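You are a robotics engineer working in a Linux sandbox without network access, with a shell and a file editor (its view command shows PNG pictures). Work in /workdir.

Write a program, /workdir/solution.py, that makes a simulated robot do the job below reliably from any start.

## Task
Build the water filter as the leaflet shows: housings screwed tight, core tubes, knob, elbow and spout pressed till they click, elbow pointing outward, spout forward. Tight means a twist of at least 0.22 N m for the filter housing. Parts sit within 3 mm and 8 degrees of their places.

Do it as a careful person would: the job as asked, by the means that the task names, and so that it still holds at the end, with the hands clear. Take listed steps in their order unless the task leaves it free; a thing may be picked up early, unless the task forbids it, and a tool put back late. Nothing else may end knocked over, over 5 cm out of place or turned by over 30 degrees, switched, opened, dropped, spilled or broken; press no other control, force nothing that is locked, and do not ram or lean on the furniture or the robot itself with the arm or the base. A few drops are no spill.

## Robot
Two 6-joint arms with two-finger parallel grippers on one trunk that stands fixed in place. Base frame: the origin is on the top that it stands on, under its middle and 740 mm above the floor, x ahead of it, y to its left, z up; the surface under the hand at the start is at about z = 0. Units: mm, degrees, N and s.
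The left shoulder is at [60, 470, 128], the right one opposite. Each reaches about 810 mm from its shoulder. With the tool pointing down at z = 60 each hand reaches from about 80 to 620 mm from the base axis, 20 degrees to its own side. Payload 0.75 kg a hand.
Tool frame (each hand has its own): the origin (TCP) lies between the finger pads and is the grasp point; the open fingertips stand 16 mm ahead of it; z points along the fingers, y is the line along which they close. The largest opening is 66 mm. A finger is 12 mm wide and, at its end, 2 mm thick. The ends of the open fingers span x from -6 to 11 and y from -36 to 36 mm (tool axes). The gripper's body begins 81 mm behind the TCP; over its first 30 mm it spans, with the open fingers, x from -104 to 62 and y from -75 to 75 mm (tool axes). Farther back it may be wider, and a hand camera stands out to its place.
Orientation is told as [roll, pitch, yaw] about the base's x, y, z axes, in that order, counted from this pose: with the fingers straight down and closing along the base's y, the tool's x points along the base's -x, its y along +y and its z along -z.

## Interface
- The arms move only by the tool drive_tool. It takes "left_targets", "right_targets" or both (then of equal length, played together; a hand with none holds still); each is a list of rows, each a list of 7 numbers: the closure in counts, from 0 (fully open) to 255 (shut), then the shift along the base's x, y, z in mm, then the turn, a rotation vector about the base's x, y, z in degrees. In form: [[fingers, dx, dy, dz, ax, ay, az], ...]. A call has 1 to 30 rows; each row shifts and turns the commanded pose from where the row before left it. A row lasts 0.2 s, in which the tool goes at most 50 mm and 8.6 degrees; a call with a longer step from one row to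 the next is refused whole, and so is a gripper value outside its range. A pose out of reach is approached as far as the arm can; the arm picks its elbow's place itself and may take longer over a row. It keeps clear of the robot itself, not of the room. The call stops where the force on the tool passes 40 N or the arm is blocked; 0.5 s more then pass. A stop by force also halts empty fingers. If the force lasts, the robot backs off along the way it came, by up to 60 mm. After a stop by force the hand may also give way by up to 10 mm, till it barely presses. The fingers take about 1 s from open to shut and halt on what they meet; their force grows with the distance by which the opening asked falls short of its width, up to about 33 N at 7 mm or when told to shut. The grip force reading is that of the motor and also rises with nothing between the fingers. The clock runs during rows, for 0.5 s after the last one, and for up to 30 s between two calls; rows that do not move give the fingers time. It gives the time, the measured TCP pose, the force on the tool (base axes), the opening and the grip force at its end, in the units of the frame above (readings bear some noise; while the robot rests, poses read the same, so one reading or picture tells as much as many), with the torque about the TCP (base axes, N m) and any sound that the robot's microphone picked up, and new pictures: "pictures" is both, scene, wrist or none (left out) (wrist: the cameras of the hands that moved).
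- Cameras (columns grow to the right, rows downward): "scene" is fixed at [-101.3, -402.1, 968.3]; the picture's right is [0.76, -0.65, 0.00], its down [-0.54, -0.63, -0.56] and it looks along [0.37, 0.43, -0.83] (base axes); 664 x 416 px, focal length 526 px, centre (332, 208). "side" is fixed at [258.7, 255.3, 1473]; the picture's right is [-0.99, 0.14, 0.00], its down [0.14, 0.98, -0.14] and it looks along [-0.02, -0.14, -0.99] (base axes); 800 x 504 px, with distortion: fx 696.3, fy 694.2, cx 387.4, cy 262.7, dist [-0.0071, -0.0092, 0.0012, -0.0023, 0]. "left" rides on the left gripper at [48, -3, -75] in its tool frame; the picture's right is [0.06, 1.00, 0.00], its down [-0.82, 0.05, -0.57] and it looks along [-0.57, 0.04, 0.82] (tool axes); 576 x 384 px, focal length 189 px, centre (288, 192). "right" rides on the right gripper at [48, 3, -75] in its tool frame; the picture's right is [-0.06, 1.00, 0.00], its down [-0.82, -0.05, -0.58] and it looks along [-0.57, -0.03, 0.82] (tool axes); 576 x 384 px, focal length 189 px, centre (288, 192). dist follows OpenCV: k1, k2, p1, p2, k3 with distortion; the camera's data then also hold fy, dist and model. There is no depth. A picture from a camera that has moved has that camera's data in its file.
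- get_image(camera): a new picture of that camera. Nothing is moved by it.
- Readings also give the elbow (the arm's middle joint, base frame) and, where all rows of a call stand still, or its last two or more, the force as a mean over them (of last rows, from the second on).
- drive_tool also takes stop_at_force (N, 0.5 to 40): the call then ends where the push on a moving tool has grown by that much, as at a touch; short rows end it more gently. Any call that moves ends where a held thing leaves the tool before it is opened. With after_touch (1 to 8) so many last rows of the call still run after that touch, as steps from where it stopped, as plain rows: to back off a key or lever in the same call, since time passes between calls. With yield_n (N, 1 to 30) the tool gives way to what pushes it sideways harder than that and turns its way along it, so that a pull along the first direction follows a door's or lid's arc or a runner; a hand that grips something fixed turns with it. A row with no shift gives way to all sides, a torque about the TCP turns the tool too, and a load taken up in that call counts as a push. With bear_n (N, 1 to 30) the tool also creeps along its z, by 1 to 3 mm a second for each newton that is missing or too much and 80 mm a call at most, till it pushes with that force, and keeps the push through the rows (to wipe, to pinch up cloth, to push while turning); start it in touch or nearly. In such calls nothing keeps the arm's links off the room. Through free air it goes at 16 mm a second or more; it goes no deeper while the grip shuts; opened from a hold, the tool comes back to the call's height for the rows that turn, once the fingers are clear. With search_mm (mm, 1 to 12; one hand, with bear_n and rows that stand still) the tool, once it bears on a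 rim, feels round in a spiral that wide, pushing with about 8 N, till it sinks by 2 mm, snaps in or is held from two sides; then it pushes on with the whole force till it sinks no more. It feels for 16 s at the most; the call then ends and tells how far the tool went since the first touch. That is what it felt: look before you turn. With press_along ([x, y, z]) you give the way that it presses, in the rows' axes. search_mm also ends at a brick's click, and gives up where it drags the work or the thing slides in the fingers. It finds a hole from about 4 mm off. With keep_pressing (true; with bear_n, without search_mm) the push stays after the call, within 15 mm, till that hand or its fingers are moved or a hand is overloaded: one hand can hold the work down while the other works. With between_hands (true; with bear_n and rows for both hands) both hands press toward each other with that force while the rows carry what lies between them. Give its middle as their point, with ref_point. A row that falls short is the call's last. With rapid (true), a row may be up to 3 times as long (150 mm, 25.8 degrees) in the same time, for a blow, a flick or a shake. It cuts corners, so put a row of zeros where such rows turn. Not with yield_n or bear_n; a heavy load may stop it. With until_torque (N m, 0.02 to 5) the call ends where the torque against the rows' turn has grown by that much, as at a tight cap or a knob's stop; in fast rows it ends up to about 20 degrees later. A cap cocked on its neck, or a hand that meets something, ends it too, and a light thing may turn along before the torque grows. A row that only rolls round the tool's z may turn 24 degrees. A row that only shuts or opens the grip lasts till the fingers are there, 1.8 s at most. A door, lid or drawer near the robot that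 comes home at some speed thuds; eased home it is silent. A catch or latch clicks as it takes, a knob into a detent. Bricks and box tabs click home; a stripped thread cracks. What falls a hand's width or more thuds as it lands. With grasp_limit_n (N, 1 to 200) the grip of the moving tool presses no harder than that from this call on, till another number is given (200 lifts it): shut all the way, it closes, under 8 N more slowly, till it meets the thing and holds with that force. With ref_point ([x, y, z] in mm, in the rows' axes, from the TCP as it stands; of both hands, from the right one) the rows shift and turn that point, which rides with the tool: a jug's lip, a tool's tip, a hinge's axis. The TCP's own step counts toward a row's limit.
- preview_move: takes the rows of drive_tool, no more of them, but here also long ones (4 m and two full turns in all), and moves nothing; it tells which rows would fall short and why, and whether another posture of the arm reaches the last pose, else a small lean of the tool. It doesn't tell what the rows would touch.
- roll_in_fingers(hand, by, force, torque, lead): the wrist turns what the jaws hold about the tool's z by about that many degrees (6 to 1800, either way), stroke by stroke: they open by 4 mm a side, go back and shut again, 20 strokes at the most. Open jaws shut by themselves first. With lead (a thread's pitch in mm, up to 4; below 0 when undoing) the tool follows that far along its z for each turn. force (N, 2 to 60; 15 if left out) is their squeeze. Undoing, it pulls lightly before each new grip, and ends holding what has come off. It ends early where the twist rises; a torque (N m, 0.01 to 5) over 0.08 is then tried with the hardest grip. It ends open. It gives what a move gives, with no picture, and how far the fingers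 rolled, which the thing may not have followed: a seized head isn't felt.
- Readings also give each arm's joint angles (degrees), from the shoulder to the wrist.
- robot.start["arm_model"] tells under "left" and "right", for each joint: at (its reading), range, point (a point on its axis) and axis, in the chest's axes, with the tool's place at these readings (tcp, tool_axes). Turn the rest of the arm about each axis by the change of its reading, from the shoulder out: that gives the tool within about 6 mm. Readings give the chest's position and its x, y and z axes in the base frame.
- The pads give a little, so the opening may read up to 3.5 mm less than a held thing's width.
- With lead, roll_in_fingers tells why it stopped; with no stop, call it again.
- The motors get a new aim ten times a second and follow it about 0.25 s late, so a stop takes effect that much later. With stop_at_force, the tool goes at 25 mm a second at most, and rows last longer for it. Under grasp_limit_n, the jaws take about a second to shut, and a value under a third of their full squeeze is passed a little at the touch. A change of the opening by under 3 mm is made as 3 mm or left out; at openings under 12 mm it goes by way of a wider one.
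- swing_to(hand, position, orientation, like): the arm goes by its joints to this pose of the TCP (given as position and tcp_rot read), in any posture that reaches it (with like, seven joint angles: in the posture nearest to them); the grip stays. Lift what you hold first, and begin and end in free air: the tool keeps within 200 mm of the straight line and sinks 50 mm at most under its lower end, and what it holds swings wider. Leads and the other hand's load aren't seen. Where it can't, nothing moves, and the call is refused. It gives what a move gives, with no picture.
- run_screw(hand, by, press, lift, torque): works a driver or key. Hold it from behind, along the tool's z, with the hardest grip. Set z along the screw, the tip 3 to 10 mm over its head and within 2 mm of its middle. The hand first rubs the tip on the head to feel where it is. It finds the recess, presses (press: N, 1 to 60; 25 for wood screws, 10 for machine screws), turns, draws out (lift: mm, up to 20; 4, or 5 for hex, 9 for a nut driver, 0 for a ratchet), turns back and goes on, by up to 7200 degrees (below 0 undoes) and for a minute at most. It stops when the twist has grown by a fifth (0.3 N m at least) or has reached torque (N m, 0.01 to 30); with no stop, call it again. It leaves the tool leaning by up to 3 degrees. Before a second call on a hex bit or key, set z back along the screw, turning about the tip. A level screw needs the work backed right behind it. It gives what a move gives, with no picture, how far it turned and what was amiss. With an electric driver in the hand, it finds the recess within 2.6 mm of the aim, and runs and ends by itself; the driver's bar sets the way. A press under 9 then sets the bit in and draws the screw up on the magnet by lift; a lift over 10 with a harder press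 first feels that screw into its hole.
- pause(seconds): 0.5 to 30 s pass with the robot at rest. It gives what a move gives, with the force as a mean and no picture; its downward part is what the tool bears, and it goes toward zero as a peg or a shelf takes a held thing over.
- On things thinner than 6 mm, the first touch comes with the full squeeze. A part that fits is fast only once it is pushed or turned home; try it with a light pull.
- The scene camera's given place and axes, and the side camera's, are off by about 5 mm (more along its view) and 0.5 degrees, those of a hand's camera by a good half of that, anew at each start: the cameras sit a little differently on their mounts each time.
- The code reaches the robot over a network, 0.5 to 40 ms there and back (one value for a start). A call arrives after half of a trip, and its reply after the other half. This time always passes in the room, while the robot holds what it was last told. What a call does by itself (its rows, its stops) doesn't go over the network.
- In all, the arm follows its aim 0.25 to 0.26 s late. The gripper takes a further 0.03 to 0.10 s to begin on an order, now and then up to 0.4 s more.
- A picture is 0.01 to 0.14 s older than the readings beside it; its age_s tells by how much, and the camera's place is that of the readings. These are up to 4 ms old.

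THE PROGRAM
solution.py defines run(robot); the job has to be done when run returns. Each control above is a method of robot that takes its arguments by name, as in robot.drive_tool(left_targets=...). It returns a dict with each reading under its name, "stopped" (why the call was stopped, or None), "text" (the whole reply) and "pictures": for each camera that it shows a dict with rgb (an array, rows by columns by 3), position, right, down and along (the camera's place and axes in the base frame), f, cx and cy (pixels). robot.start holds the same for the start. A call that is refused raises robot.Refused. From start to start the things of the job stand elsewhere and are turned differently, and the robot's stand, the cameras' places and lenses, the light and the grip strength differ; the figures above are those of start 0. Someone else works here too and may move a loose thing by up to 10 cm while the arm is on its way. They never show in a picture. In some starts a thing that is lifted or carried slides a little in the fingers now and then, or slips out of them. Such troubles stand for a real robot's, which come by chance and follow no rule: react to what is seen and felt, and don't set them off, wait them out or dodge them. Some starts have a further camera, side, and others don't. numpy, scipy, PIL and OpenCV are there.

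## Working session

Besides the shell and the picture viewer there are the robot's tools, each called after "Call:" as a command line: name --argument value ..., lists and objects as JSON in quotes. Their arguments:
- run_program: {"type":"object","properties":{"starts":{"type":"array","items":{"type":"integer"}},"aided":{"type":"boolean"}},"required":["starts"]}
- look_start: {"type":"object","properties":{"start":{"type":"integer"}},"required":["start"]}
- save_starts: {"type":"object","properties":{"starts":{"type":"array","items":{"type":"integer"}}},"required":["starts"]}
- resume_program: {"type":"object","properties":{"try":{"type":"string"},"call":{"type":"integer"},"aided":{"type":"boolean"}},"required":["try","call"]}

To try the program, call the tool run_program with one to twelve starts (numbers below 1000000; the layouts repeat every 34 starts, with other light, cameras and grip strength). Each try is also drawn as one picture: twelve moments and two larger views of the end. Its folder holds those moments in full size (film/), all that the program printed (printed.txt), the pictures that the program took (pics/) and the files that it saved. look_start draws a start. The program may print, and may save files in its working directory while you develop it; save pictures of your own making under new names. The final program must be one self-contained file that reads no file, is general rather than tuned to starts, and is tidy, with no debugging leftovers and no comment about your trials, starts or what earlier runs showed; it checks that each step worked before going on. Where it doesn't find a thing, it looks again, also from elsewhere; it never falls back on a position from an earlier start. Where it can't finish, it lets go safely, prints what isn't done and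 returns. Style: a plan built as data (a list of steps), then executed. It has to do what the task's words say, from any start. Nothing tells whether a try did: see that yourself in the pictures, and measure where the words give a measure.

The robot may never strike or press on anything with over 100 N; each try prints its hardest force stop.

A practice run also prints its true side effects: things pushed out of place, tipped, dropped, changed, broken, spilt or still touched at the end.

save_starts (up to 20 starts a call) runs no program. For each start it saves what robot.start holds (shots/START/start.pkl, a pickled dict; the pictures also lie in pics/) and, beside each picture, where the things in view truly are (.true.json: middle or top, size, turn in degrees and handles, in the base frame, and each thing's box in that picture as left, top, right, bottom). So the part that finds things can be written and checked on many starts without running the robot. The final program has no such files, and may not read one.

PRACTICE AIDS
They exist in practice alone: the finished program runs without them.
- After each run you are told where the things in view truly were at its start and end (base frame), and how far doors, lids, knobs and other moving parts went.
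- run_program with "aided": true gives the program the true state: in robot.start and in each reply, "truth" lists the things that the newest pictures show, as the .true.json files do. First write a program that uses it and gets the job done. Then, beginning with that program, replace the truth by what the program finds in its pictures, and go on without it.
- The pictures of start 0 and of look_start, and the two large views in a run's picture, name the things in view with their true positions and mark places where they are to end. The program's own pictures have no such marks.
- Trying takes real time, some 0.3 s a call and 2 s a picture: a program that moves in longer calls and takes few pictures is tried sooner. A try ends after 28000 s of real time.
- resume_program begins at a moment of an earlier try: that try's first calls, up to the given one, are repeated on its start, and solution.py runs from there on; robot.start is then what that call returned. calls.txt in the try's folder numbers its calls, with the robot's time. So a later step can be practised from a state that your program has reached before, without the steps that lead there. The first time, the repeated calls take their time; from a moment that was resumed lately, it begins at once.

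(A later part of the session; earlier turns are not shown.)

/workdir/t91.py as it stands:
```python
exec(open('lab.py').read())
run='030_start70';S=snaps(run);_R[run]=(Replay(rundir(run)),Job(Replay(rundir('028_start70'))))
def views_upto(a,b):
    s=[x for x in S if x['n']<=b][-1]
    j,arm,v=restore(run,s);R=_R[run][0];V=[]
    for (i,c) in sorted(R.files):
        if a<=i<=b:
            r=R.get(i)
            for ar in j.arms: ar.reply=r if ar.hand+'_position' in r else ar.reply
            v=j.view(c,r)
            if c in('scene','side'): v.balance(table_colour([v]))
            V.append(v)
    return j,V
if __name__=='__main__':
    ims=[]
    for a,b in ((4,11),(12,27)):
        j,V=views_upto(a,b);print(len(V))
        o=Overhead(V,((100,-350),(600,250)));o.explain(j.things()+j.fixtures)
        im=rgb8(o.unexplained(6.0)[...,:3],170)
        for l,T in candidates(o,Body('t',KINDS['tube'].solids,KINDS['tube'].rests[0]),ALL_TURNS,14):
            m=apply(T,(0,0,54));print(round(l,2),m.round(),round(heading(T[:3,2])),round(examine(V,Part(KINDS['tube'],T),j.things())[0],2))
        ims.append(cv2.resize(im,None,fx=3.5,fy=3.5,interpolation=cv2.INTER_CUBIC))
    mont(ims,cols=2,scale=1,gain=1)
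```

```bash
cd /workdir && wc -l src/*.py && cat build.py && cat ed.py && cat src/find.py
```

```text
   262 src/arm.py
    69 src/dev.py
    39 src/dev0.py
    51 src/dv.py
   200 src/find.py
     9 src/head.py
   663 src/job.py
   135 src/kin.py
   151 src/parts.py
   358 src/place.py
   241 src/plan.py
   172 src/shapes.py
    93 src/sight.py
    34 src/steps.py
   186 src/view.py
  2663 total
"""python build.py [extra modules] : dev build;  python build.py final : tidy build"""
import sys,os,re
CORE=[m for m in 'head kin shapes parts view arm plan sight find place job steps'.split() if os.path.exists(f'src/{m}.py')]
def source(extra=(),final=False):
    mods=CORE+([] if final else ['dev'])+list(extra)
    txt=''.join(open(m if m.endswith('.py') else f'src/{m}.py').read() for m in mods)
    if final: txt=''.join(l for l in txt.splitlines(True) if not l.rstrip().endswith('# dbg'))
    return txt
if __name__=='__main__':
    final=sys.argv[1:]==['final']
    txt=source([] if final else sys.argv[1:],final); compile(txt,'solution.py','exec')
    open('solution.py','w').write(txt); print(len(txt.splitlines()),'lines')
def sub(f,a,b,n=1):
    f=f if '/' in f else f'src/{f}.py'
    s=open(f).read(); assert s.count(a)>=1,(f,a); assert n==0 or s.count(a)==1,('multiple',f,a); open(f,'w').write(s.replace(a,b))
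def cut(f,a,b,new):
    """replace from the start of a up to (not including) b"""
    f=f if '/' in f else f'src/{f}.py'
    s=open(f).read(); assert s.count(a)==1,(f,a,s.count(a)); i=s.index(a); k=len(s) if b is None else s.index(b,i+len(a)); open(f,'w').write(s[:i]+new+s[k:])


# ---------------------------------------------------------------- finding things

TABLE_AREA = ((-30.0, -470.0), (720.0, 660.0))
ALL_TURNS, HEIGHTS = range(0, 360, 12), (6.0, 16.0, 29.0, 48.0, 70.0, 116.0)


def tinged(colours):
    """Colours with their hue stressed over their brightness."""
    return 2.2 * colours - 1.2 * colours.mean(-1, keepdims=True)


class Overhead:
    """Plan views of an area, made from several views; at each height the things that end there show sharply."""

    def __init__(self, views, area=TABLE_AREA, step=2.5):
        self.views, self.step, self.layers, self.known = views, step, {}, []
        self.x, self.y = np.meshgrid(*(np.arange(a, b, step) for a, b in zip(*area)), indexing="ij")

    def layer(self, z):
        """Colour and smoothness of the plane at a height, and where it is seen at all."""
        if z not in self.layers:
            points = np.stack([self.x, self.y, z + 0 * self.x], -1).astype(np.float32)
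            values, coarseness = [], []
            for view in self.views:
                local = (points - view.eye.astype(np.float32)) @ view.T[:3, :3].astype(np.float32)
                pixels = view.pixels(local)
                grain = np.einsum("ijk,ijk->ij", local, local) / view.f / max(view.eye[2] - z, 1)
                values.append(cv2.remap(view.textured(), pixels.astype(np.float32), None, cv2.INTER_LINEAR))
                coarseness.append(np.where(view.sees(pixels) & (local[..., 2] > 20) & (grain < 6), grain, np.inf))
            best = np.argsort(coarseness, axis=0)[:5]
            seen = np.isfinite(np.take_along_axis(np.array(coarseness), best, 0))
            ranked = np.sort(np.where(seen[..., None], np.take_along_axis(np.array(values), best[..., None], 0), np.inf), axis=0)
            count = seen.sum(0)[None, ..., None]
            middle = (np.take_along_axis(ranked, np.maximum(count - 1, 0) // 2, 0) + np.take_along_axis(ranked, count // 2, 0))[0] / 2
            self.layers[z] = np.where(count[0] > 0, middle, 1).astype(np.float32), count[0, ..., 0] > 0
        return self.layers[z]

    def under(self, body, margin):
        """Where a body stands, or within a margin of it."""
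        covered = np.zeros(self.x.shape, np.uint8)
        for solid in body.solids:
            corners = apply(body.T @ solid.frame, solid.outline(np.zeros(3), 6.0)[0])
            if corners[:, 2].min() < 60:
                cells = np.rint((corners[:, :2] - (self.x[0, 0], self.y[0, 0])) / self.step).astype(np.int32)
                cv2.fillConvexPoly(covered, cv2.convexHull(cells[:, ::-1].copy()), 1)
        size = 2 * int(margin / self.step) + 1
        return cv2.dilate(covered, cv2.getStructuringElement(cv2.MORPH_ELLIPSE, (size, size))) > 0

    def explain(self, bodies):
        """From now on, take what looks like these bodies in their places for bare table."""
        self.known += [(self.under(body, 6), body.name) for body in bodies]

    def surroundings(self):
        """All wide areas that look unlike the table and are not yet explained."""
        colours = self.unexplained(HEIGHTS[0])[..., :3]
        grey = np.maximum(colours.mean(-1), 0.05)
        odd = ((grey < 0.62) | (np.ptp(colours, axis=-1) > 0.22 * grey)).astype(np.uint8)
        disc = cv2.getStructuringElement(cv2.MORPH_ELLIPSE, (int(75 / self.step) | 1,) * 2)
        return cv2.morphologyEx(cv2.blur(255 * odd, (int(30 / self.step),) * 2) // 150, cv2.MORPH_OPEN, disc)

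    def explain_surroundings(self):
        """From now on, pass over the surroundings."""
        disc = cv2.getStructuringElement(cv2.MORPH_ELLIPSE, (int(36 / self.step) | 1,) * 2)
        self.known.append((cv2.dilate(self.surroundings(), disc) > 0, "surroundings"))

    def unexplained(self, z):
        image = self.layer(z)[0].copy()
        hue = image[..., :3] / np.maximum(image[..., :3].mean(-1, keepdims=True), 0.05)
        for covered, name in self.known:
            if name == "rack":
                covered = covered & (np.linalg.norm(hue - np.divide(WOOD, np.mean(WOOD)), axis=-1) < 0.27)
            elif name == "base":
                covered = covered & (np.ptp(hue, axis=-1) < 0.6)
            image[covered] = 1
        return image


class Surroundings:
    """What lies round the work, such as trays and bins: a low obstacle of unknown shape."""

    middle, reach, height = np.zeros(3), 2000.0, 45.0

    def __init__(self, overhead):
        self.corner, self.step = np.array([overhead.x[0, 0], overhead.y[0, 0]]), overhead.step
        self.distance = cv2.distanceTransform(1 - overhead.surroundings(), cv2.DIST_L2, 3) * overhead.step

    def gap(self, points, within=None):
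        cells = np.clip(np.rint((points[:, :2] - self.corner) / self.step).astype(int), 0, np.array(self.distance.shape) - 1)
        return np.hypot(self.distance[cells[:, 0], cells[:, 1]], np.maximum(points[:, 2] - self.height, 0))


def overlap(part, other):
    """Whether two parts would take up much the same room."""
    return np.mean(other.gap(apply(part.T, part_spheres(part)[:, :3])) < 1.5) > 0.2 or (
        part.kind is other.kind and np.linalg.norm(part.middle - other.middle) < 0.6 * part.reach)


def stencil(body, step):
    """A body's plan view with a margin of table: colours, weights, and the usual height of what shows."""
    half = int((np.hypot(*body.middle[:2]) + body.reach + 12) / step)
    x, y = np.meshgrid(*[(np.arange(-2 * half - 1, 2 * half + 1) + 0.5) * step / 2] * 2, indexing="ij")
    rays = np.c_[x.ravel(), y.ravel(), np.full(x.size, -5000.0)]
    depth, colours, who = cast([body], np.array([0, 0, 5000.0]), rays / np.linalg.norm(rays, axis=1, keepdims=True))
    size = (2 * half + 1,) * 2
    covered = (who == 0).reshape(x.shape).astype(np.float32)
    shade = 1 - 0.5 * (1 - covered) * cv2.GaussianBlur(covered, (0, 0), 10 / step)
    colours = cv2.GaussianBlur(colours.reshape(*x.shape, 3).astype(np.float32) * shade[..., None], (0, 0), 3 / step)
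    inside = cv2.resize(covered, size, interpolation=cv2.INTER_AREA)
    weights = cv2.dilate(inside, cv2.getStructuringElement(cv2.MORPH_ELLIPSE, (11, 11) if is_shiny(body.solids[0]) else (7, 7)))
    return cv2.resize(colours, size, interpolation=cv2.INTER_AREA), weights / weights.sum(), np.percentile(5000 - depth[who == 0], 60)


def candidates(overhead, body, turns, count):
    """The likeliest poses of a body that rests on a top as its own pose says, each with its likeness."""
    colours, weights, height = stencil(body, overhead.step)
    half, image = len(weights) // 2, overhead.unexplained(min(HEIGHTS, key=lambda z: abs(z - height)))
    if is_shiny(body.solids[0]):
        image, colours = image[..., 3:], np.maximum(4 * cv2.GaussianBlur(colours, (0, 0), 1.4)[..., :1] - 3, 0.7)
    else:
        image, colours = tinged(image[..., :3]), tinged(colours)
    usual = np.tensordot(weights, colours, 2)
    energy = np.sum(weights[..., None] * (colours - usual) ** 2)
    powers = np.dstack([image, np.sum(image ** 2, axis=-1)])
    best, yaws = np.full(overhead.x.shape, -np.inf), np.zeros(overhead.x.shape)
    for yaw in turns:
        turning = cv2.getRotationMatrix2D((half, half), yaw, 1)
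        pattern = cv2.warpAffine(np.dstack([weights[..., None] * (colours - usual), weights]), turning, weights.shape)
        means = cv2.filter2D(powers, -1, pattern[..., -1] / pattern[..., -1].sum())
        shared = sum(cv2.filter2D(image[..., c], -1, pattern[..., c]) for c in range(len(usual)))
        scatter = means[..., -1] + np.sum(0.3 * (means[..., :-1] - usual) ** 2 - means[..., :-1] ** 2, axis=-1)
        likeness = 2 * shared / (energy + scatter)
        yaws[likeness > best], best = yaw, np.maximum(best, likeness)
    found = []
    for _ in range(count):
        k = np.unravel_index(best.argmax(), best.shape)
        found.append((best[k], at(overhead.x[k], overhead.y[k]) @ spun(yaws[k]) @ body.T))
        best[np.hypot(overhead.x - overhead.x[k], overhead.y - overhead.y[k]) < max(0.5 * body.reach, 12)] = -np.inf
    return found


def sweep(views, body, others, poses):
    """Of many poses near the body's own, the one whose edges the views bear out best."""
    sets = [Edges(view.blurred(1.2), body, others, 4, stride=1.5) for view in views]
    support = [sum(len(edges) * edges.support(some) for edges in sets) for some in np.array_split(poses, len(poses) // 1000 + 1)]
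    return poses[np.concatenate(support).argmax()]


def spread(T, xs, ys, yaws=(0,)):
    """A pose shifted over a grid, and turned about its own upright."""
    turned = [pose(turn(EZ, yaw) @ T[:3, :3], T[:3, 3]) for yaw in yaws]
    shifts = np.zeros((len(xs) * len(ys), 1, 4, 4))
    shifts[:, 0, :2, 3] = list(itertools.product(xs, ys))
    return (shifts + turned).reshape(-1, 4, 4)


def nearest_views(views, body, count):
    """The views that show a body largest."""
    middle, ranked = body.middle, []
    around = middle + 0.6 * body.reach * np.vstack([np.zeros(3), np.eye(3), -np.eye(3)])
    for view in views:
        share = np.mean(view.sees(view.project(around)))
        if share > 0.5 and (middle - view.eye) @ view.T[:3, 2] > 20:
            ranked.append((np.linalg.norm(middle - view.eye) / view.f / share ** 2, len(ranked), view))
    return [view for _, _, view in sorted(ranked)[:count]]


def hue_miss(views, body, others):
    """How far the hue that the views show on a body is from its own."""
    misses = []
    for view in views:
        middle = body.middle
        steps = np.linspace(-1, 1, 15) * view.f * body.reach / np.linalg.norm(middle - view.eye)
        pixels = view.project(middle) + np.array(list(itertools.product(steps, steps)))
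        pixels = pixels[view.sees(pixels)]
        _, expected, who = cast([body, *others], view.eye, view.rays(pixels))
        seen, expected = view.colours(pixels[who == 0]) + 0.15, expected[who == 0] + 0.15
        misses += list(np.linalg.norm(seen / seen.mean(1, keepdims=True) - expected / expected.mean(1, keepdims=True), axis=1))
    return np.median(misses) if misses else 1.0


def stands_open(view, part):
    """Whether a view from above shows glass within the rim of a standing housing, where its lid should be."""
    tints = []
    for radii in ((5, 10, 15), (26,)):
        points = np.vstack([radius * TURNS[:, :3, 0] + part.kind.lid * EZ for radius in radii])
        pixels = view.project(apply(part.T, points))
        red, green, blue = view.colours(pixels[view.sees(pixels)]).T
        if len(red) < len(points) / 2:
            return False
        tints.append(np.median(3 * (blue - red) / (red + green + blue + 0.1)))
    return tints[0] > tints[1] + 0.07


def examine(views, body, others, prior=(4, 4, 0.7, 0.3, 0.3, 6), widths=(4, 2.5, 2), hue=0.25):
    """Fit a guessed pose to the views that show it best. Returns how well they bear it out (0 to 1), and the pose."""
    views = nearest_views(views, body, 4) if len(views) > 1 else views
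    T, agreed, count = fit(views, body, others, prior, widths=widths, slack=1.3)
    return agreed / (count + 12) * np.clip(2 - hue_miss(views, body.moved(T), others) / hue, 0, 1), T
```

```bash
cd /workdir && cat t92.py && cat t87.py && cat audit.py
```

```text
__name__='x'
exec(open('t91.py').read())
def ridge(views,T):
    points=apply(T,np.outer(np.linspace(8,100,12),EZ))+np.array([-12,0,12])[:,None,None]*unit(np.cross(EZ,T[:3,2]))
    out=[]
    for view in nearest_views(views,Part(KINDS['tube'],T),4):
        px=view.project(points);c=view.colours(px);ok=view.sees(px).all(0)
        a,m,b=c
        out+=list(((np.linalg.norm(a-b,axis=1)<0.3)&(m.mean(1)<0.97*np.minimum(a.mean(1),b.mean(1))))[ok])
    return np.mean(out) if out else 0
for run,rng in (('030_start70',((4,11),(12,27),(30,33),(43,44))),('028_start70',((154,157),(161,162))),('028_start68',((187,191),))):
  S=snaps(run)
  for a,b in rng:
    j,V=views_upto(a,b)
    hs=[p for p in j.parts if p.name=='housing' and np.linalg.norm(p.middle[:2]-(455,-140))<40 and run[:3]=='030']
    for p in hs: j.parts.remove(p)
    o=Overhead(V);o.explain(j.things()+j.fixtures)
    R=[]
    for l,T in candidates(o,Body('t',KINDS['tube'].solids,KINDS['tube'].rests[0]),ALL_TURNS,56):
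        s,T=examine(V,Part(KINDS['tube'],T),j.things())
        if s>0.4: R.append((round(s,2),apply(T,(0,0,54)).round()[:2].tolist(),round(ridge(V,T),2)))
    print(run,a,sorted(R)[::-1])
import glob,re,sys,numpy as np
def nums(s): return [float(x) for x in re.findall(r'-?\d+\.?\d*',s)]
for d in sorted(glob.glob('runs/02[568]_*')):
    L=open(d+'/trace.txt').read().split('\n');step='';cur=[]
    for l in L:
        m=re.match(r'\[(\d+)\] (\w+) ?(.*)',l)
        if not m: continue
        n,k,r=m.groups()
        if k=='STEP':
            if cur: print(d[5:],' '.join(cur))
            step=r;cur=[];continue
        if 'core tube' not in step: continue
        if k=='choose': cur.append('| '+' '.join(r.split()[3:7]))
        if k=='held':
            a=re.findall(r'\[(.*?)\]',r);v=nums(a[0]);sc=nums(r.split('[')[0])[-1]
            cur.append(f"H{'S' if 'SLID' in r else ''}{sc:.2f}({v[0]:.1f},{v[2]:.1f})")
        if k=='rubbed': v=nums(r);cur.append(f'R{v[3]:.0f}')
        if k=='enter': v=nums(r);cur.append(f'E{v[2]:.0f}')
        if k=='pressed': v=nums(r);cur.append(f"P{v[0]:.0f}:{v[3]:.0f}{'!' if 'snap' in r else ''}")
        if k=='TROUBLE': cur.append('TROUBLE')
import sys,glob,re
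for d in sorted(glob.glob(f'runs/{sys.argv[1]}_*'),key=lambda d:int(d.split('start')[1])):
    step=None;heard={};tw={};fit={};extra=[]
    for l in open(d+'/trace.txt'):
        n=l.split()[0] if l.strip() else ''
        if ' STEP ' in l: step=l.split('STEP ')[1].strip()
        if 'TOLD' in l:
            for h in re.findall(r'heard: ([a-z ,]+)',l): heard.setdefault(step,[]).append(h.strip())
            if 'passed its limit' in l or 'left the tool' in l or 'blocked' in l: extra.append(n+step[:12]+':'+('F' if 'limit' in l else 'L'))
        if ' roll ' in l: tw[step]=l.split()[2:4]
        if 'FITTED' in l: fit[step]=l
    clicks=[s for s in heard if 'snap' in heard[s]]
    odd={s:[x for x in h if x!='snap'] for s,h in heard.items() if any(x!='snap' for x in h)}
    el=re.findall(r'-?\d+\.\d*',fit.get('elbow',''))[:7]
    print(d[5:],'clicks',len(clicks),'twist',[f'{a[:-3]}:{b}' for a,b in tw.values()],'elbow',el[:1]+el[6:7],odd or '',*extra)
```

```bash
cd /workdir && cat src/place.py
```

```text
# ---------------------------------------------------------------- the work place

BASE_LOOKS = [(0, 40, 210, 0), (50, 90, 180, 15), (90, 10, 210, -10), (0, -20, 230, -15),
              (-50, 100, 180, 20), (-90, 10, 210, -10), (0, 160, 180, 30)]
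TABLE_LOOKS = [((300, 430), -80, 0, 240, -8), ((400, 290), -50, 20, 230, 0), ((130, 220), 0, 0, 230, -8), ((420, 130), 30, 20, 230, 0)]
SEARCH_ORDER = ("ring", "tube", "housing", "green cartridge", "black cartridge", "white cartridge",
                "disc", "valve", "strainer", "knob", "elbow", "spout")
OUTER_LOOK = ((300, 600), 60, 20, 230, 0)
SIGHT = turn(EY, -10) @ EZ


class Failure(Exception):
    """A step did not work out."""


class Workplace:
    """What is known of the table and of the cameras that look at it."""

    def __init__(self, robot):
        self.robot = robot
        self.arms = [Arm(robot, hand) for hand in HANDS]
        self.fixtures = robot_fixtures(self.arms)
        self.base, self.rack = Body("base", base_solids()), Body("rack", rack_solids())
        self.leaflet = Body("leaflet", leaflet_solids())
        self.parts, self.surroundings = [], []
        self.white, self.chance = {}, np.random.default_rng(0)

    def things(self, without=()):
        """All that stands on the table."""
        known = [self.base, self.rack, self.leaflet, *self.parts]
        held = [arm.part for arm in self.arms]
        return [body for body in known if body.T is not None and body not in without and body not in held]

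    def standing(self, without=()):
        """All that a hand has to keep clear of, but for the other arm."""
        return self.things(without) + self.fixtures + self.surroundings

    def obstacles(self, arm):
        return self.standing() + [other.body() for other in self.arms if other is not arm]

    def parking(self, arm):
        return hand_pose((290, arm.kin.shoulder[1] + 30 * arm.side, 290))

    def busy(self):
        """The arms that are not parked."""
        return [arm for arm in self.arms if arm.part or np.linalg.norm(arm.T[:3, 3] - self.parking(arm)[:3, 3]) > 40]

    def park(self, arms):
        for arm in self.busy():
            if arm in arms:
                arm.follow(route(arm, self.parking(arm), self.obstacles(arm)))

    def nearest_arm(self, point):
        """The arm that gets most easily to a point."""
        return min(self.arms, key=lambda arm: abs(np.linalg.norm(point[:2] - arm.kin.shoulder[:2]) - 330))

    def go(self, arm, goal, picture=False):
        """Move an arm through free air, with the other one out of its way."""
        self.park([other for other in self.arms if other is not arm])
        arm.follow(route(arm, goal, self.obstacles(arm)), picture)

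    def view(self, camera, reply):
        """A picture with its true camera pose. The robot is blanked out, unless a held part may be in front of it."""
        arm = next((arm for arm in self.arms if arm.hand == camera), None)
        view = View(reply["pictures"][camera], arm and arm.T @ arm.mount, self.white.get(camera, (100, 100, 100)))
        if not (arm and arm.part):
            hide_bodies(view, self.fixtures + [other.body() for other in self.arms if other is not arm])
        if arm:
            hide_fingers(view, arm.T, arm.width)
            view.arm, view.readings = arm, arm.q - arm.offset
        return view

    def look_at(self, arm, point, bearing, back, height, tilt):
        """A hand camera's view of a point, from a bearing that is counted from the way the arm reaches there."""
        shoulder = arm.kin.shoulder[:2]
        facing = (turn(EZ, heading(point - shoulder) + bearing * arm.side) @ EX)[:2]
        place = np.clip(point - back * facing, (120, -600), (450, 600))
        for radius in sorted(range(200, 520, 20), key=lambda r: abs(r - np.linalg.norm(place - shoulder))):
            p = shoulder + radius * unit(place - shoulder)
            goal = hand_pose((*p, height), heading(place + 120 * facing - p), tilt)
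            q = arm.kin.inverse(goal)
            if (arm.allows(q) and q[2] > 35 and self_clearance(arm, goal[None], q[None])[0] > 15
                    and clearances(self.fixtures, goal[None], hand_spheres(FULL_OPENING), arm).min() > 20):
                arm.open_to(0 if arm.part else FULL_OPENING)
                self.go(arm, goal, picture=True)
                return [self.view(arm.hand, arm.reply)]
        return []

    def close_looks(self, point, distance, count):
        """Some views of a point, each from a new side, with the fingers out of the line of sight."""
        turned = np.array([hand_pose((0, 0, 0), facing, tilt) for facing in range(0, 360, 20) for tilt in (-30, -15, 0, 12, 24, 36)])
        goals, sights = at(*point) @ turned @ at(*-distance * SIGHT - self.arms[0].mount[:3, 3]), turned[:, :3, :3] @ SIGHT
        costs = np.array([np.where(clearances(self.standing(), goals, hand_spheres(FULL_OPENING), arm).min(1) > 15,
                                   pose_costs(arm, goals, FULL_OPENING, 0, self.standing()), np.inf) for arm in self.arms])
        for _ in range(count if np.isfinite(costs.min()) else 0):
            side, best = np.unravel_index(costs.argmin(), costs.shape)
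            arm = self.arms[side]
            arm.open_to(FULL_OPENING)
            self.go(arm, goals[best], picture=True)
            yield self.view(arm.hand, arm.reply)
            costs += 6 * np.exp(18 * (sights @ sights[best] - 1)) + 2 * np.maximum(goals[:, :3, 1] @ goals[best, :3, 1], 0) ** 4
            costs[1 - side] += 2

    def fixed_views(self):
        views = []
        for camera in ("scene", "side"):
            if camera in self.robot.start["pictures"]:
                view = self.view(camera, self.robot.get_image(camera=camera))
                view.balance(table_colour([view]))
                views.append(view)
        return views

    def survey(self):
        for arm in self.arms:
            arm.swing(self.parking(arm))
        fixed = self.fixed_views()
        likeness, self.base.T = candidates(Overhead(fixed, step=5), self.base.moved(np.eye(4)), range(0, 360, 5), 1)[0]
        trace("base", likeness, self.base.T[:3, 3], heading(self.base.T[:3, 0]))  # dbg
        views, of_base = list(fixed), []
        for arm in self.arms:
            own = []
            for point, *look in [OUTER_LOOK] * int(arm.side > 0) + TABLE_LOOKS:
                own += self.look_at(arm, np.array(point) * (1, arm.side), *look)
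            for look in BASE_LOOKS:
                of_base += self.look_at(arm, self.base.T[:2, 3], *look)
            own += [view for view in of_base if view.arm is arm]
            self.white[arm.hand] = table_colour(own)
            for view in own:
                view.balance(self.white[arm.hand])
            arm.mount = fit_mount(own, arm.mount, arm.width)
            views += own
        sightings = []
        for view in of_base:
            arm = view.arm
            view.T = arm.kin.forward(view.readings + arm.offset) @ arm.mount
            T, agreed, count = locate(view, self.base, [], 30 if sum(s[0] is arm for s in sightings) < 3 else 12)
            trace("sighting", arm.hand, int(agreed), count, difference(T, self.base.T))  # dbg
            if count > 100 and agreed > 0.62 * count:
                sightings.append((arm, view.readings, inv(view.T) @ T))
                self.base.T = calibrate(self.arms, self.base, sightings)
        for view in views[len(fixed):]:
            view.T = view.arm.kin.forward(view.readings + view.arm.offset) @ view.arm.mount
        for view in fixed:
            T = fit([view], self.base, [], (5, 5, 8, 0.5, 0.5, 0.5), widths=(7, 5, 3, 2, 1.5),
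                    place=lambda x: view.T @ inv(nudged(view.T, x)) @ self.base.T)[0]
            view.T = self.base.T @ inv(T) @ view.T
        return views

    def find_furniture(self, views):
        """Find the rack and the leaflet."""
        overhead = Overhead(views, step=5)
        overhead.explain([self.base])
        guesses = candidates(overhead, self.rack.moved(np.eye(4)), range(0, 180, 5), 2)
        tried = [examine(views, self.rack.moved(T @ spun(half)), [self.base], (8, 8, 0.5, 0.2, 0.2, 3), (7, 4, 2.5, 2))
                 for _, T in guesses for half in (0, 180)]
        score, self.rack.T = max(tried, key=lambda found: found[0])
        guess = self.leaflet.moved(at(545, 80))
        poses = spread(guess.T, range(-90, 91, 6), range(-300, 301, 8), range(-10, 11, 5))
        guess.T = sweep(views[:2] + nearest_views(views[2:], guess, 3), guess, [], poses)
        self.leaflet.T = examine(views, guess, [], (8, 8, 0.5, 0.2, 0.5, 3))[1]
        trace("rack", score, self.rack.T[:3, 3], heading(self.rack.T[:3, 0]), "leaflet", self.leaflet.T[:3, 3])  # dbg

    def move(self, body, T):
        """Note a new pose of the base or the rack, and of the parts that it bears."""
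        for part in self.parts:
            borne = body.solids[0].gap(apply(inv(body.T), [(*part.middle[:2], 4)]))[0] < 0
            if part.seat is not None and body is self.base:
                part.T = T @ part.seat
            elif borne and part in self.things():
                part.T = T @ inv(body.T) @ part.T
        body.T = T

    def find_again(self, arm, body):
        """Look for the base or the rack round the place where it stood."""
        views = [view for look in BASE_LOOKS[:3] for view in self.look_at(arm, body.T[:2, 3], *look[:2], 240, look[3])]
        shifts, seated = np.arange(-112, 113, 4.0), [part for part in self.parts if part.seat is not None and body is self.base]
        guess = sweep(views[:2], body, seated, spread(body.T, shifts, shifts, np.arange(-30, 31, 2.0)))
        seated = [part.moved(guess @ part.seat) for part in seated]
        score, T = examine(views, body.moved(guess), seated, (5, 5, 0.5, 0.2, 0.2, 3), (7, 4, 2.5, 2))
        trace("again", body.name, score, difference(T, body.T))  # dbg
        if score > 0.35:
            self.move(body, at(*T[:2, 3]) @ spun(heading(T[:3, 0])))

    def level(self, point):
        """Height of the top that lies under a point."""
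        for body, top in ((self.base, BASE_TOP), (self.rack, RACK_TOP)):
            if body.solids[0].gap(apply(inv(body.T), [(point[0], point[1], top - 3)]))[0] < 0:
                return top
        return 0.0

    def remote(self, point):
        """Whether a point is out of the arms' reach, among the things round the work, or hard by an edge of the furniture."""
        far = min(np.linalg.norm(point - arm.kin.shoulder) for arm in self.arms) > 640
        low = np.array([(point[0], point[1], 5.0)])
        hemmed = self.level(point) == 0 and min(body.gap(low)[0] for body in (self.base, self.rack, self.leaflet)) < 16
        return far or hemmed or self.surroundings[0].gap(low)[0] < 1

    def racked(self, kind):
        """Where the rack holds parts of a kind."""
        return [self.rack.T @ at(*place) for place in RACK_PLACES.get(kind.name, [])]

    def resting(self, overhead, kind, rest, wanted):
        """Where parts of a kind seem to rest in some way, each with its likeness. Any straight edge looks like a tube."""
        upright, count = abs(rest[2, 2]) > 0.9, wanted + (55 if kind.name == "tube" else 8)
        turns = [0] if upright and (kind.round or kind.tall) else ALL_TURNS
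        part = Body(kind.name, kind.solids[:1] if upright and kind.tall else kind.solids, rest)
        return [(likeness, at(0, 0, self.level(apply(T, part.centre))) @ T)
                for likeness, T in candidates(overhead, part, turns, count) if likeness > 0.25]

    def bends(self, views, kind, T, others, reach=0.0):
        """For turns all round, how well some views bear out the bend of a spout that stands within reach of T, and its pose."""
        bend, others = Body(kind.name, kind.solids[2:]), others + [Body(kind.name, kind.solids[:2], T)]
        guesses, shifts = [T @ spun(yaw) for yaw in range(0, 360, 10)], np.arange(-reach, reach + 0.1, 1.5)
        if reach:
            guesses = [sweep(views, bend.moved(guess), others, spread(guess, shifts, shifts, (-3, 0, 3))) for guess in guesses]
        return [examine(views, bend.moved(guess), others, (2, 2, 0.5, 0.2, 0.2, 6)) for guess in guesses]

    def weigh_standing(self, views, kind, guess):
        """How well some views bear out a standing spout, by its stem and then by its bend, and its pose."""
        stem, shifts = Body(kind.name, kind.solids[:2], guess), np.arange(-6, 6.1, 1.5)
        near = nearest_views(views, stem, 4)
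        if near:
            stem.T = sweep(near, stem, self.things(), spread(guess, shifts, shifts))
        score, T = examine(near, stem, self.things(), (4, 4, 0.7, 0.3, 0.3, 0.02))
        if score < 0.4:
            return score / 2, T
        above, turned = max(self.bends(views, kind, T, self.things()), key=lambda option: option[0])
        return (score + above) / 2, at(*T[:2, 3], guess[2, 3]) @ spun(heading(turned[:3, 0]))

    def weigh(self, views, kind, likeness, guess):
        """How well some views bear out a guessed part, and its refined pose."""
        if is_shiny(kind.solids[0]):
            if guess[2, 2] > 0.9:
                score, T = self.weigh_standing(views, kind, guess)
            else:
                score, T = examine(views, Part(kind, guess), self.things(), (6, 6, 0.7, 0.5, 0.5, 8))
            return score + 0.8 * np.clip(likeness - 0.55, -0.1, 0.15), T
        tried = [examine(views, Part(kind, guess), self.things())]
        if not kind.round and 0.18 < tried[0][0] < 0.6:
            tried += [examine(views, Part(kind, guess @ spun(yaw)), self.things()) for yaw in range(30, 360, 30)]
        if kind.lid and tried[0][0] > 0.18:
            shifts = (0, -7, 7) if abs(guess[2, 2]) < 0.9 else (0,)
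            guesses = [tried[0][1] @ end @ at(0, 0, shift) for end in (UPRIGHT, upturned(kind.lid)) for shift in shifts]
            tried += [examine(views, Part(kind, other), self.things()) for other in guesses[1:]]
        return max(tried, key=lambda option: option[0])

    def leaning(self, views, kind, flat):
        """The same for a part that may lean on something, from its pose as if it did not."""
        part, tried = Part(kind, flat), []
        for way, lean in itertools.product(TURNS[::3, :3, 0], (15, 35)):
            guess = nudged(flat, np.r_[0, 0, 0, lean * way], part.centre)
            guess = at(0, 0, lowest(part, flat) - lowest(part, guess)) @ guess
            tried.append(examine(views, part.moved(guess), self.things(), (5, 5, 3, 8, 8, 6), (6, 4, 2.5, 2)))
        score, T = max(tried, key=lambda option: option[0])
        trace("leaning", score, T[:3, 2:].T.ravel())  # dbg
        return score - 0.1, at(0, 0, max(-lowest(part, T), 0)) @ T

    def best_apart(self, kind, tried, least):
        """The best of some scored poses, as parts that are not in each other's way or in that of known ones."""
        found = []
        for score, T in sorted(tried, key=lambda option: -option[0]):
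            part = Part(kind, T)
            rivals = [other for other in self.parts if other in self.things()] + [other for _, other in found]
            if score > least and not any(overlap(part, rival) for rival in rivals):
                found.append((score, part))
        return found

    def discover(self, overhead, kind, wanted, least=0.38, fallen=False):
        """Add up to so many parts of a kind, from those that the views show and that are not yet known."""
        tried = []

        def note(score, T):
            tried.append((score * (0.6 if self.remote(Part(kind, T).middle) else 1), T))

        def sure():
            return len(self.best_apart(kind, tried, 0.62)) >= wanted

        for rest in [None] + kind.rests:
            guesses = [(0.55, T) for T in self.racked(kind)] if rest is None else self.resting(overhead, kind, rest, wanted)
            for likeness, guess in guesses:
                if not sure():
                    score, T = self.weigh(overhead.views, kind, likeness, guess)
                    note(score * (1.35 if rest is None and kind.round else 1), T)
            if sure():
                break
        for score, part in self.best_apart(kind, tried, 0.15)[:2] if fallen else ():
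            if score < 0.72 and not (kind.tall and part.T[2, 2] > 0.9):
                note(*self.leaning(overhead.views, kind, part.T))
        found = self.best_apart(kind, tried, least)
        trace("discover", kind.name, [(round(float(a), 2), *p.middle.round().astype(int).tolist()) for a, p in found[:5]], np.sort([a for a, _ in tried])[::-1][:8])  # dbg
        parts = [part for _, part in found[:wanted]]
        self.parts += parts
        overhead.explain(parts)
        return parts

    def find_parts(self, views, needed):
        overhead = Overhead(views)
        overhead.explain(self.things() + self.fixtures)
        self.surroundings = [Surroundings(overhead), *behind_leaflet(self.leaflet.T)]
        overhead.explain_surroundings()
        for name in SEARCH_ORDER:
            if is_shiny(KINDS[name].solids[0]):
                self.follow_up(overhead, KINDS[name])
            else:
                self.discover(overhead, KINDS[name], needed.count(name))

    def see_turn(self, part):
        """The pose of the standing spout, with the turn that its bend shows from above; None if that does not show."""
        views = []
        for view in self.close_looks(apply(part.T, (15, 0, 115)), 175, 3):
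            views.append(view)
            keep("turn", self, view.arm, part=self.parts.index(part))  # dbg
            tried = self.bends(views, part.kind, part.T, self.things([part]), 6.0)
            score, T = max(tried, key=lambda option: option[0])
            rival = max(other for other, U in tried if angle(U[:3, 0], T[:3, 0]) > 30)
            trace("see_turn", score, rival, wrap(heading(T[:3, 0]) - heading(part.T[:3, 0])), difference(T, part.T, (20, 0, 110))[:3])  # dbg
            if score > (max(0.35, rival + 0.05) if angle(T[:3, 0], part.T[:3, 0]) < 30 else max(0.42, rival + 0.14)):
                return at(*part.T[:3, 3]) @ spun(heading(T[:3, 0]))
        return None

    def search_near(self, kind, point):
        """Look for a part within about a hand's length of a point."""
        views = []
        for view in self.close_looks(point[:2], 270, 5):
            views.append(view)
            keep("near", self, view.arm, kind=kind.name, point=point)  # dbg
            if len(views) > 1:
                overhead = Overhead(views, (point[:2] - 200, point[:2] + 200))
                overhead.explain(self.things() + self.fixtures)
                for part in self.discover(overhead, kind, 1, 0.55 if len(views) < 4 else 0.42, fallen=True):
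                    return part
        return None

    def follow_up(self, overhead, kind):
        """Look closely at the places where distant views show even faint signs of a part, and round its place in the rack."""
        guesses = self.discover(overhead, kind, 3, 0.2)
        self.parts = [part for part in self.parts if part not in guesses]
        points = [guess.middle for guess in guesses] + [T[:3, 3] for T in self.racked(kind)[-1:]]
        return next(filter(None, (self.search_near(kind, point) for point in points)), None)

    def search_table(self, kind):
        """Look for a part all over the table, and first for those that are no longer where they were."""
        views = []
        for arm in self.arms:
            for point, *look in [OUTER_LOOK] * int(arm.side > 0) + TABLE_LOOKS:
                views += self.look_at(arm, np.array(point) * (1, arm.side) + self.chance.uniform(-40, 40, 2), *look)
            views += self.look_at(arm, self.base.T[:2, 3], *BASE_LOOKS[0])
        self.park(self.arms)
        overhead = Overhead(self.fixed_views() + views)
        for part in [part for part in self.parts if part.seat is None and part in self.things()]:
            if examine(overhead.views, part, self.things([part]))[0] < 0.22:
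                self.parts.remove(part)
                self.search_near(part.kind, part.middle)
        overhead.explain(self.things() + self.fixtures)
        overhead.explain_surroundings()
        return self.follow_up(overhead, kind)
```

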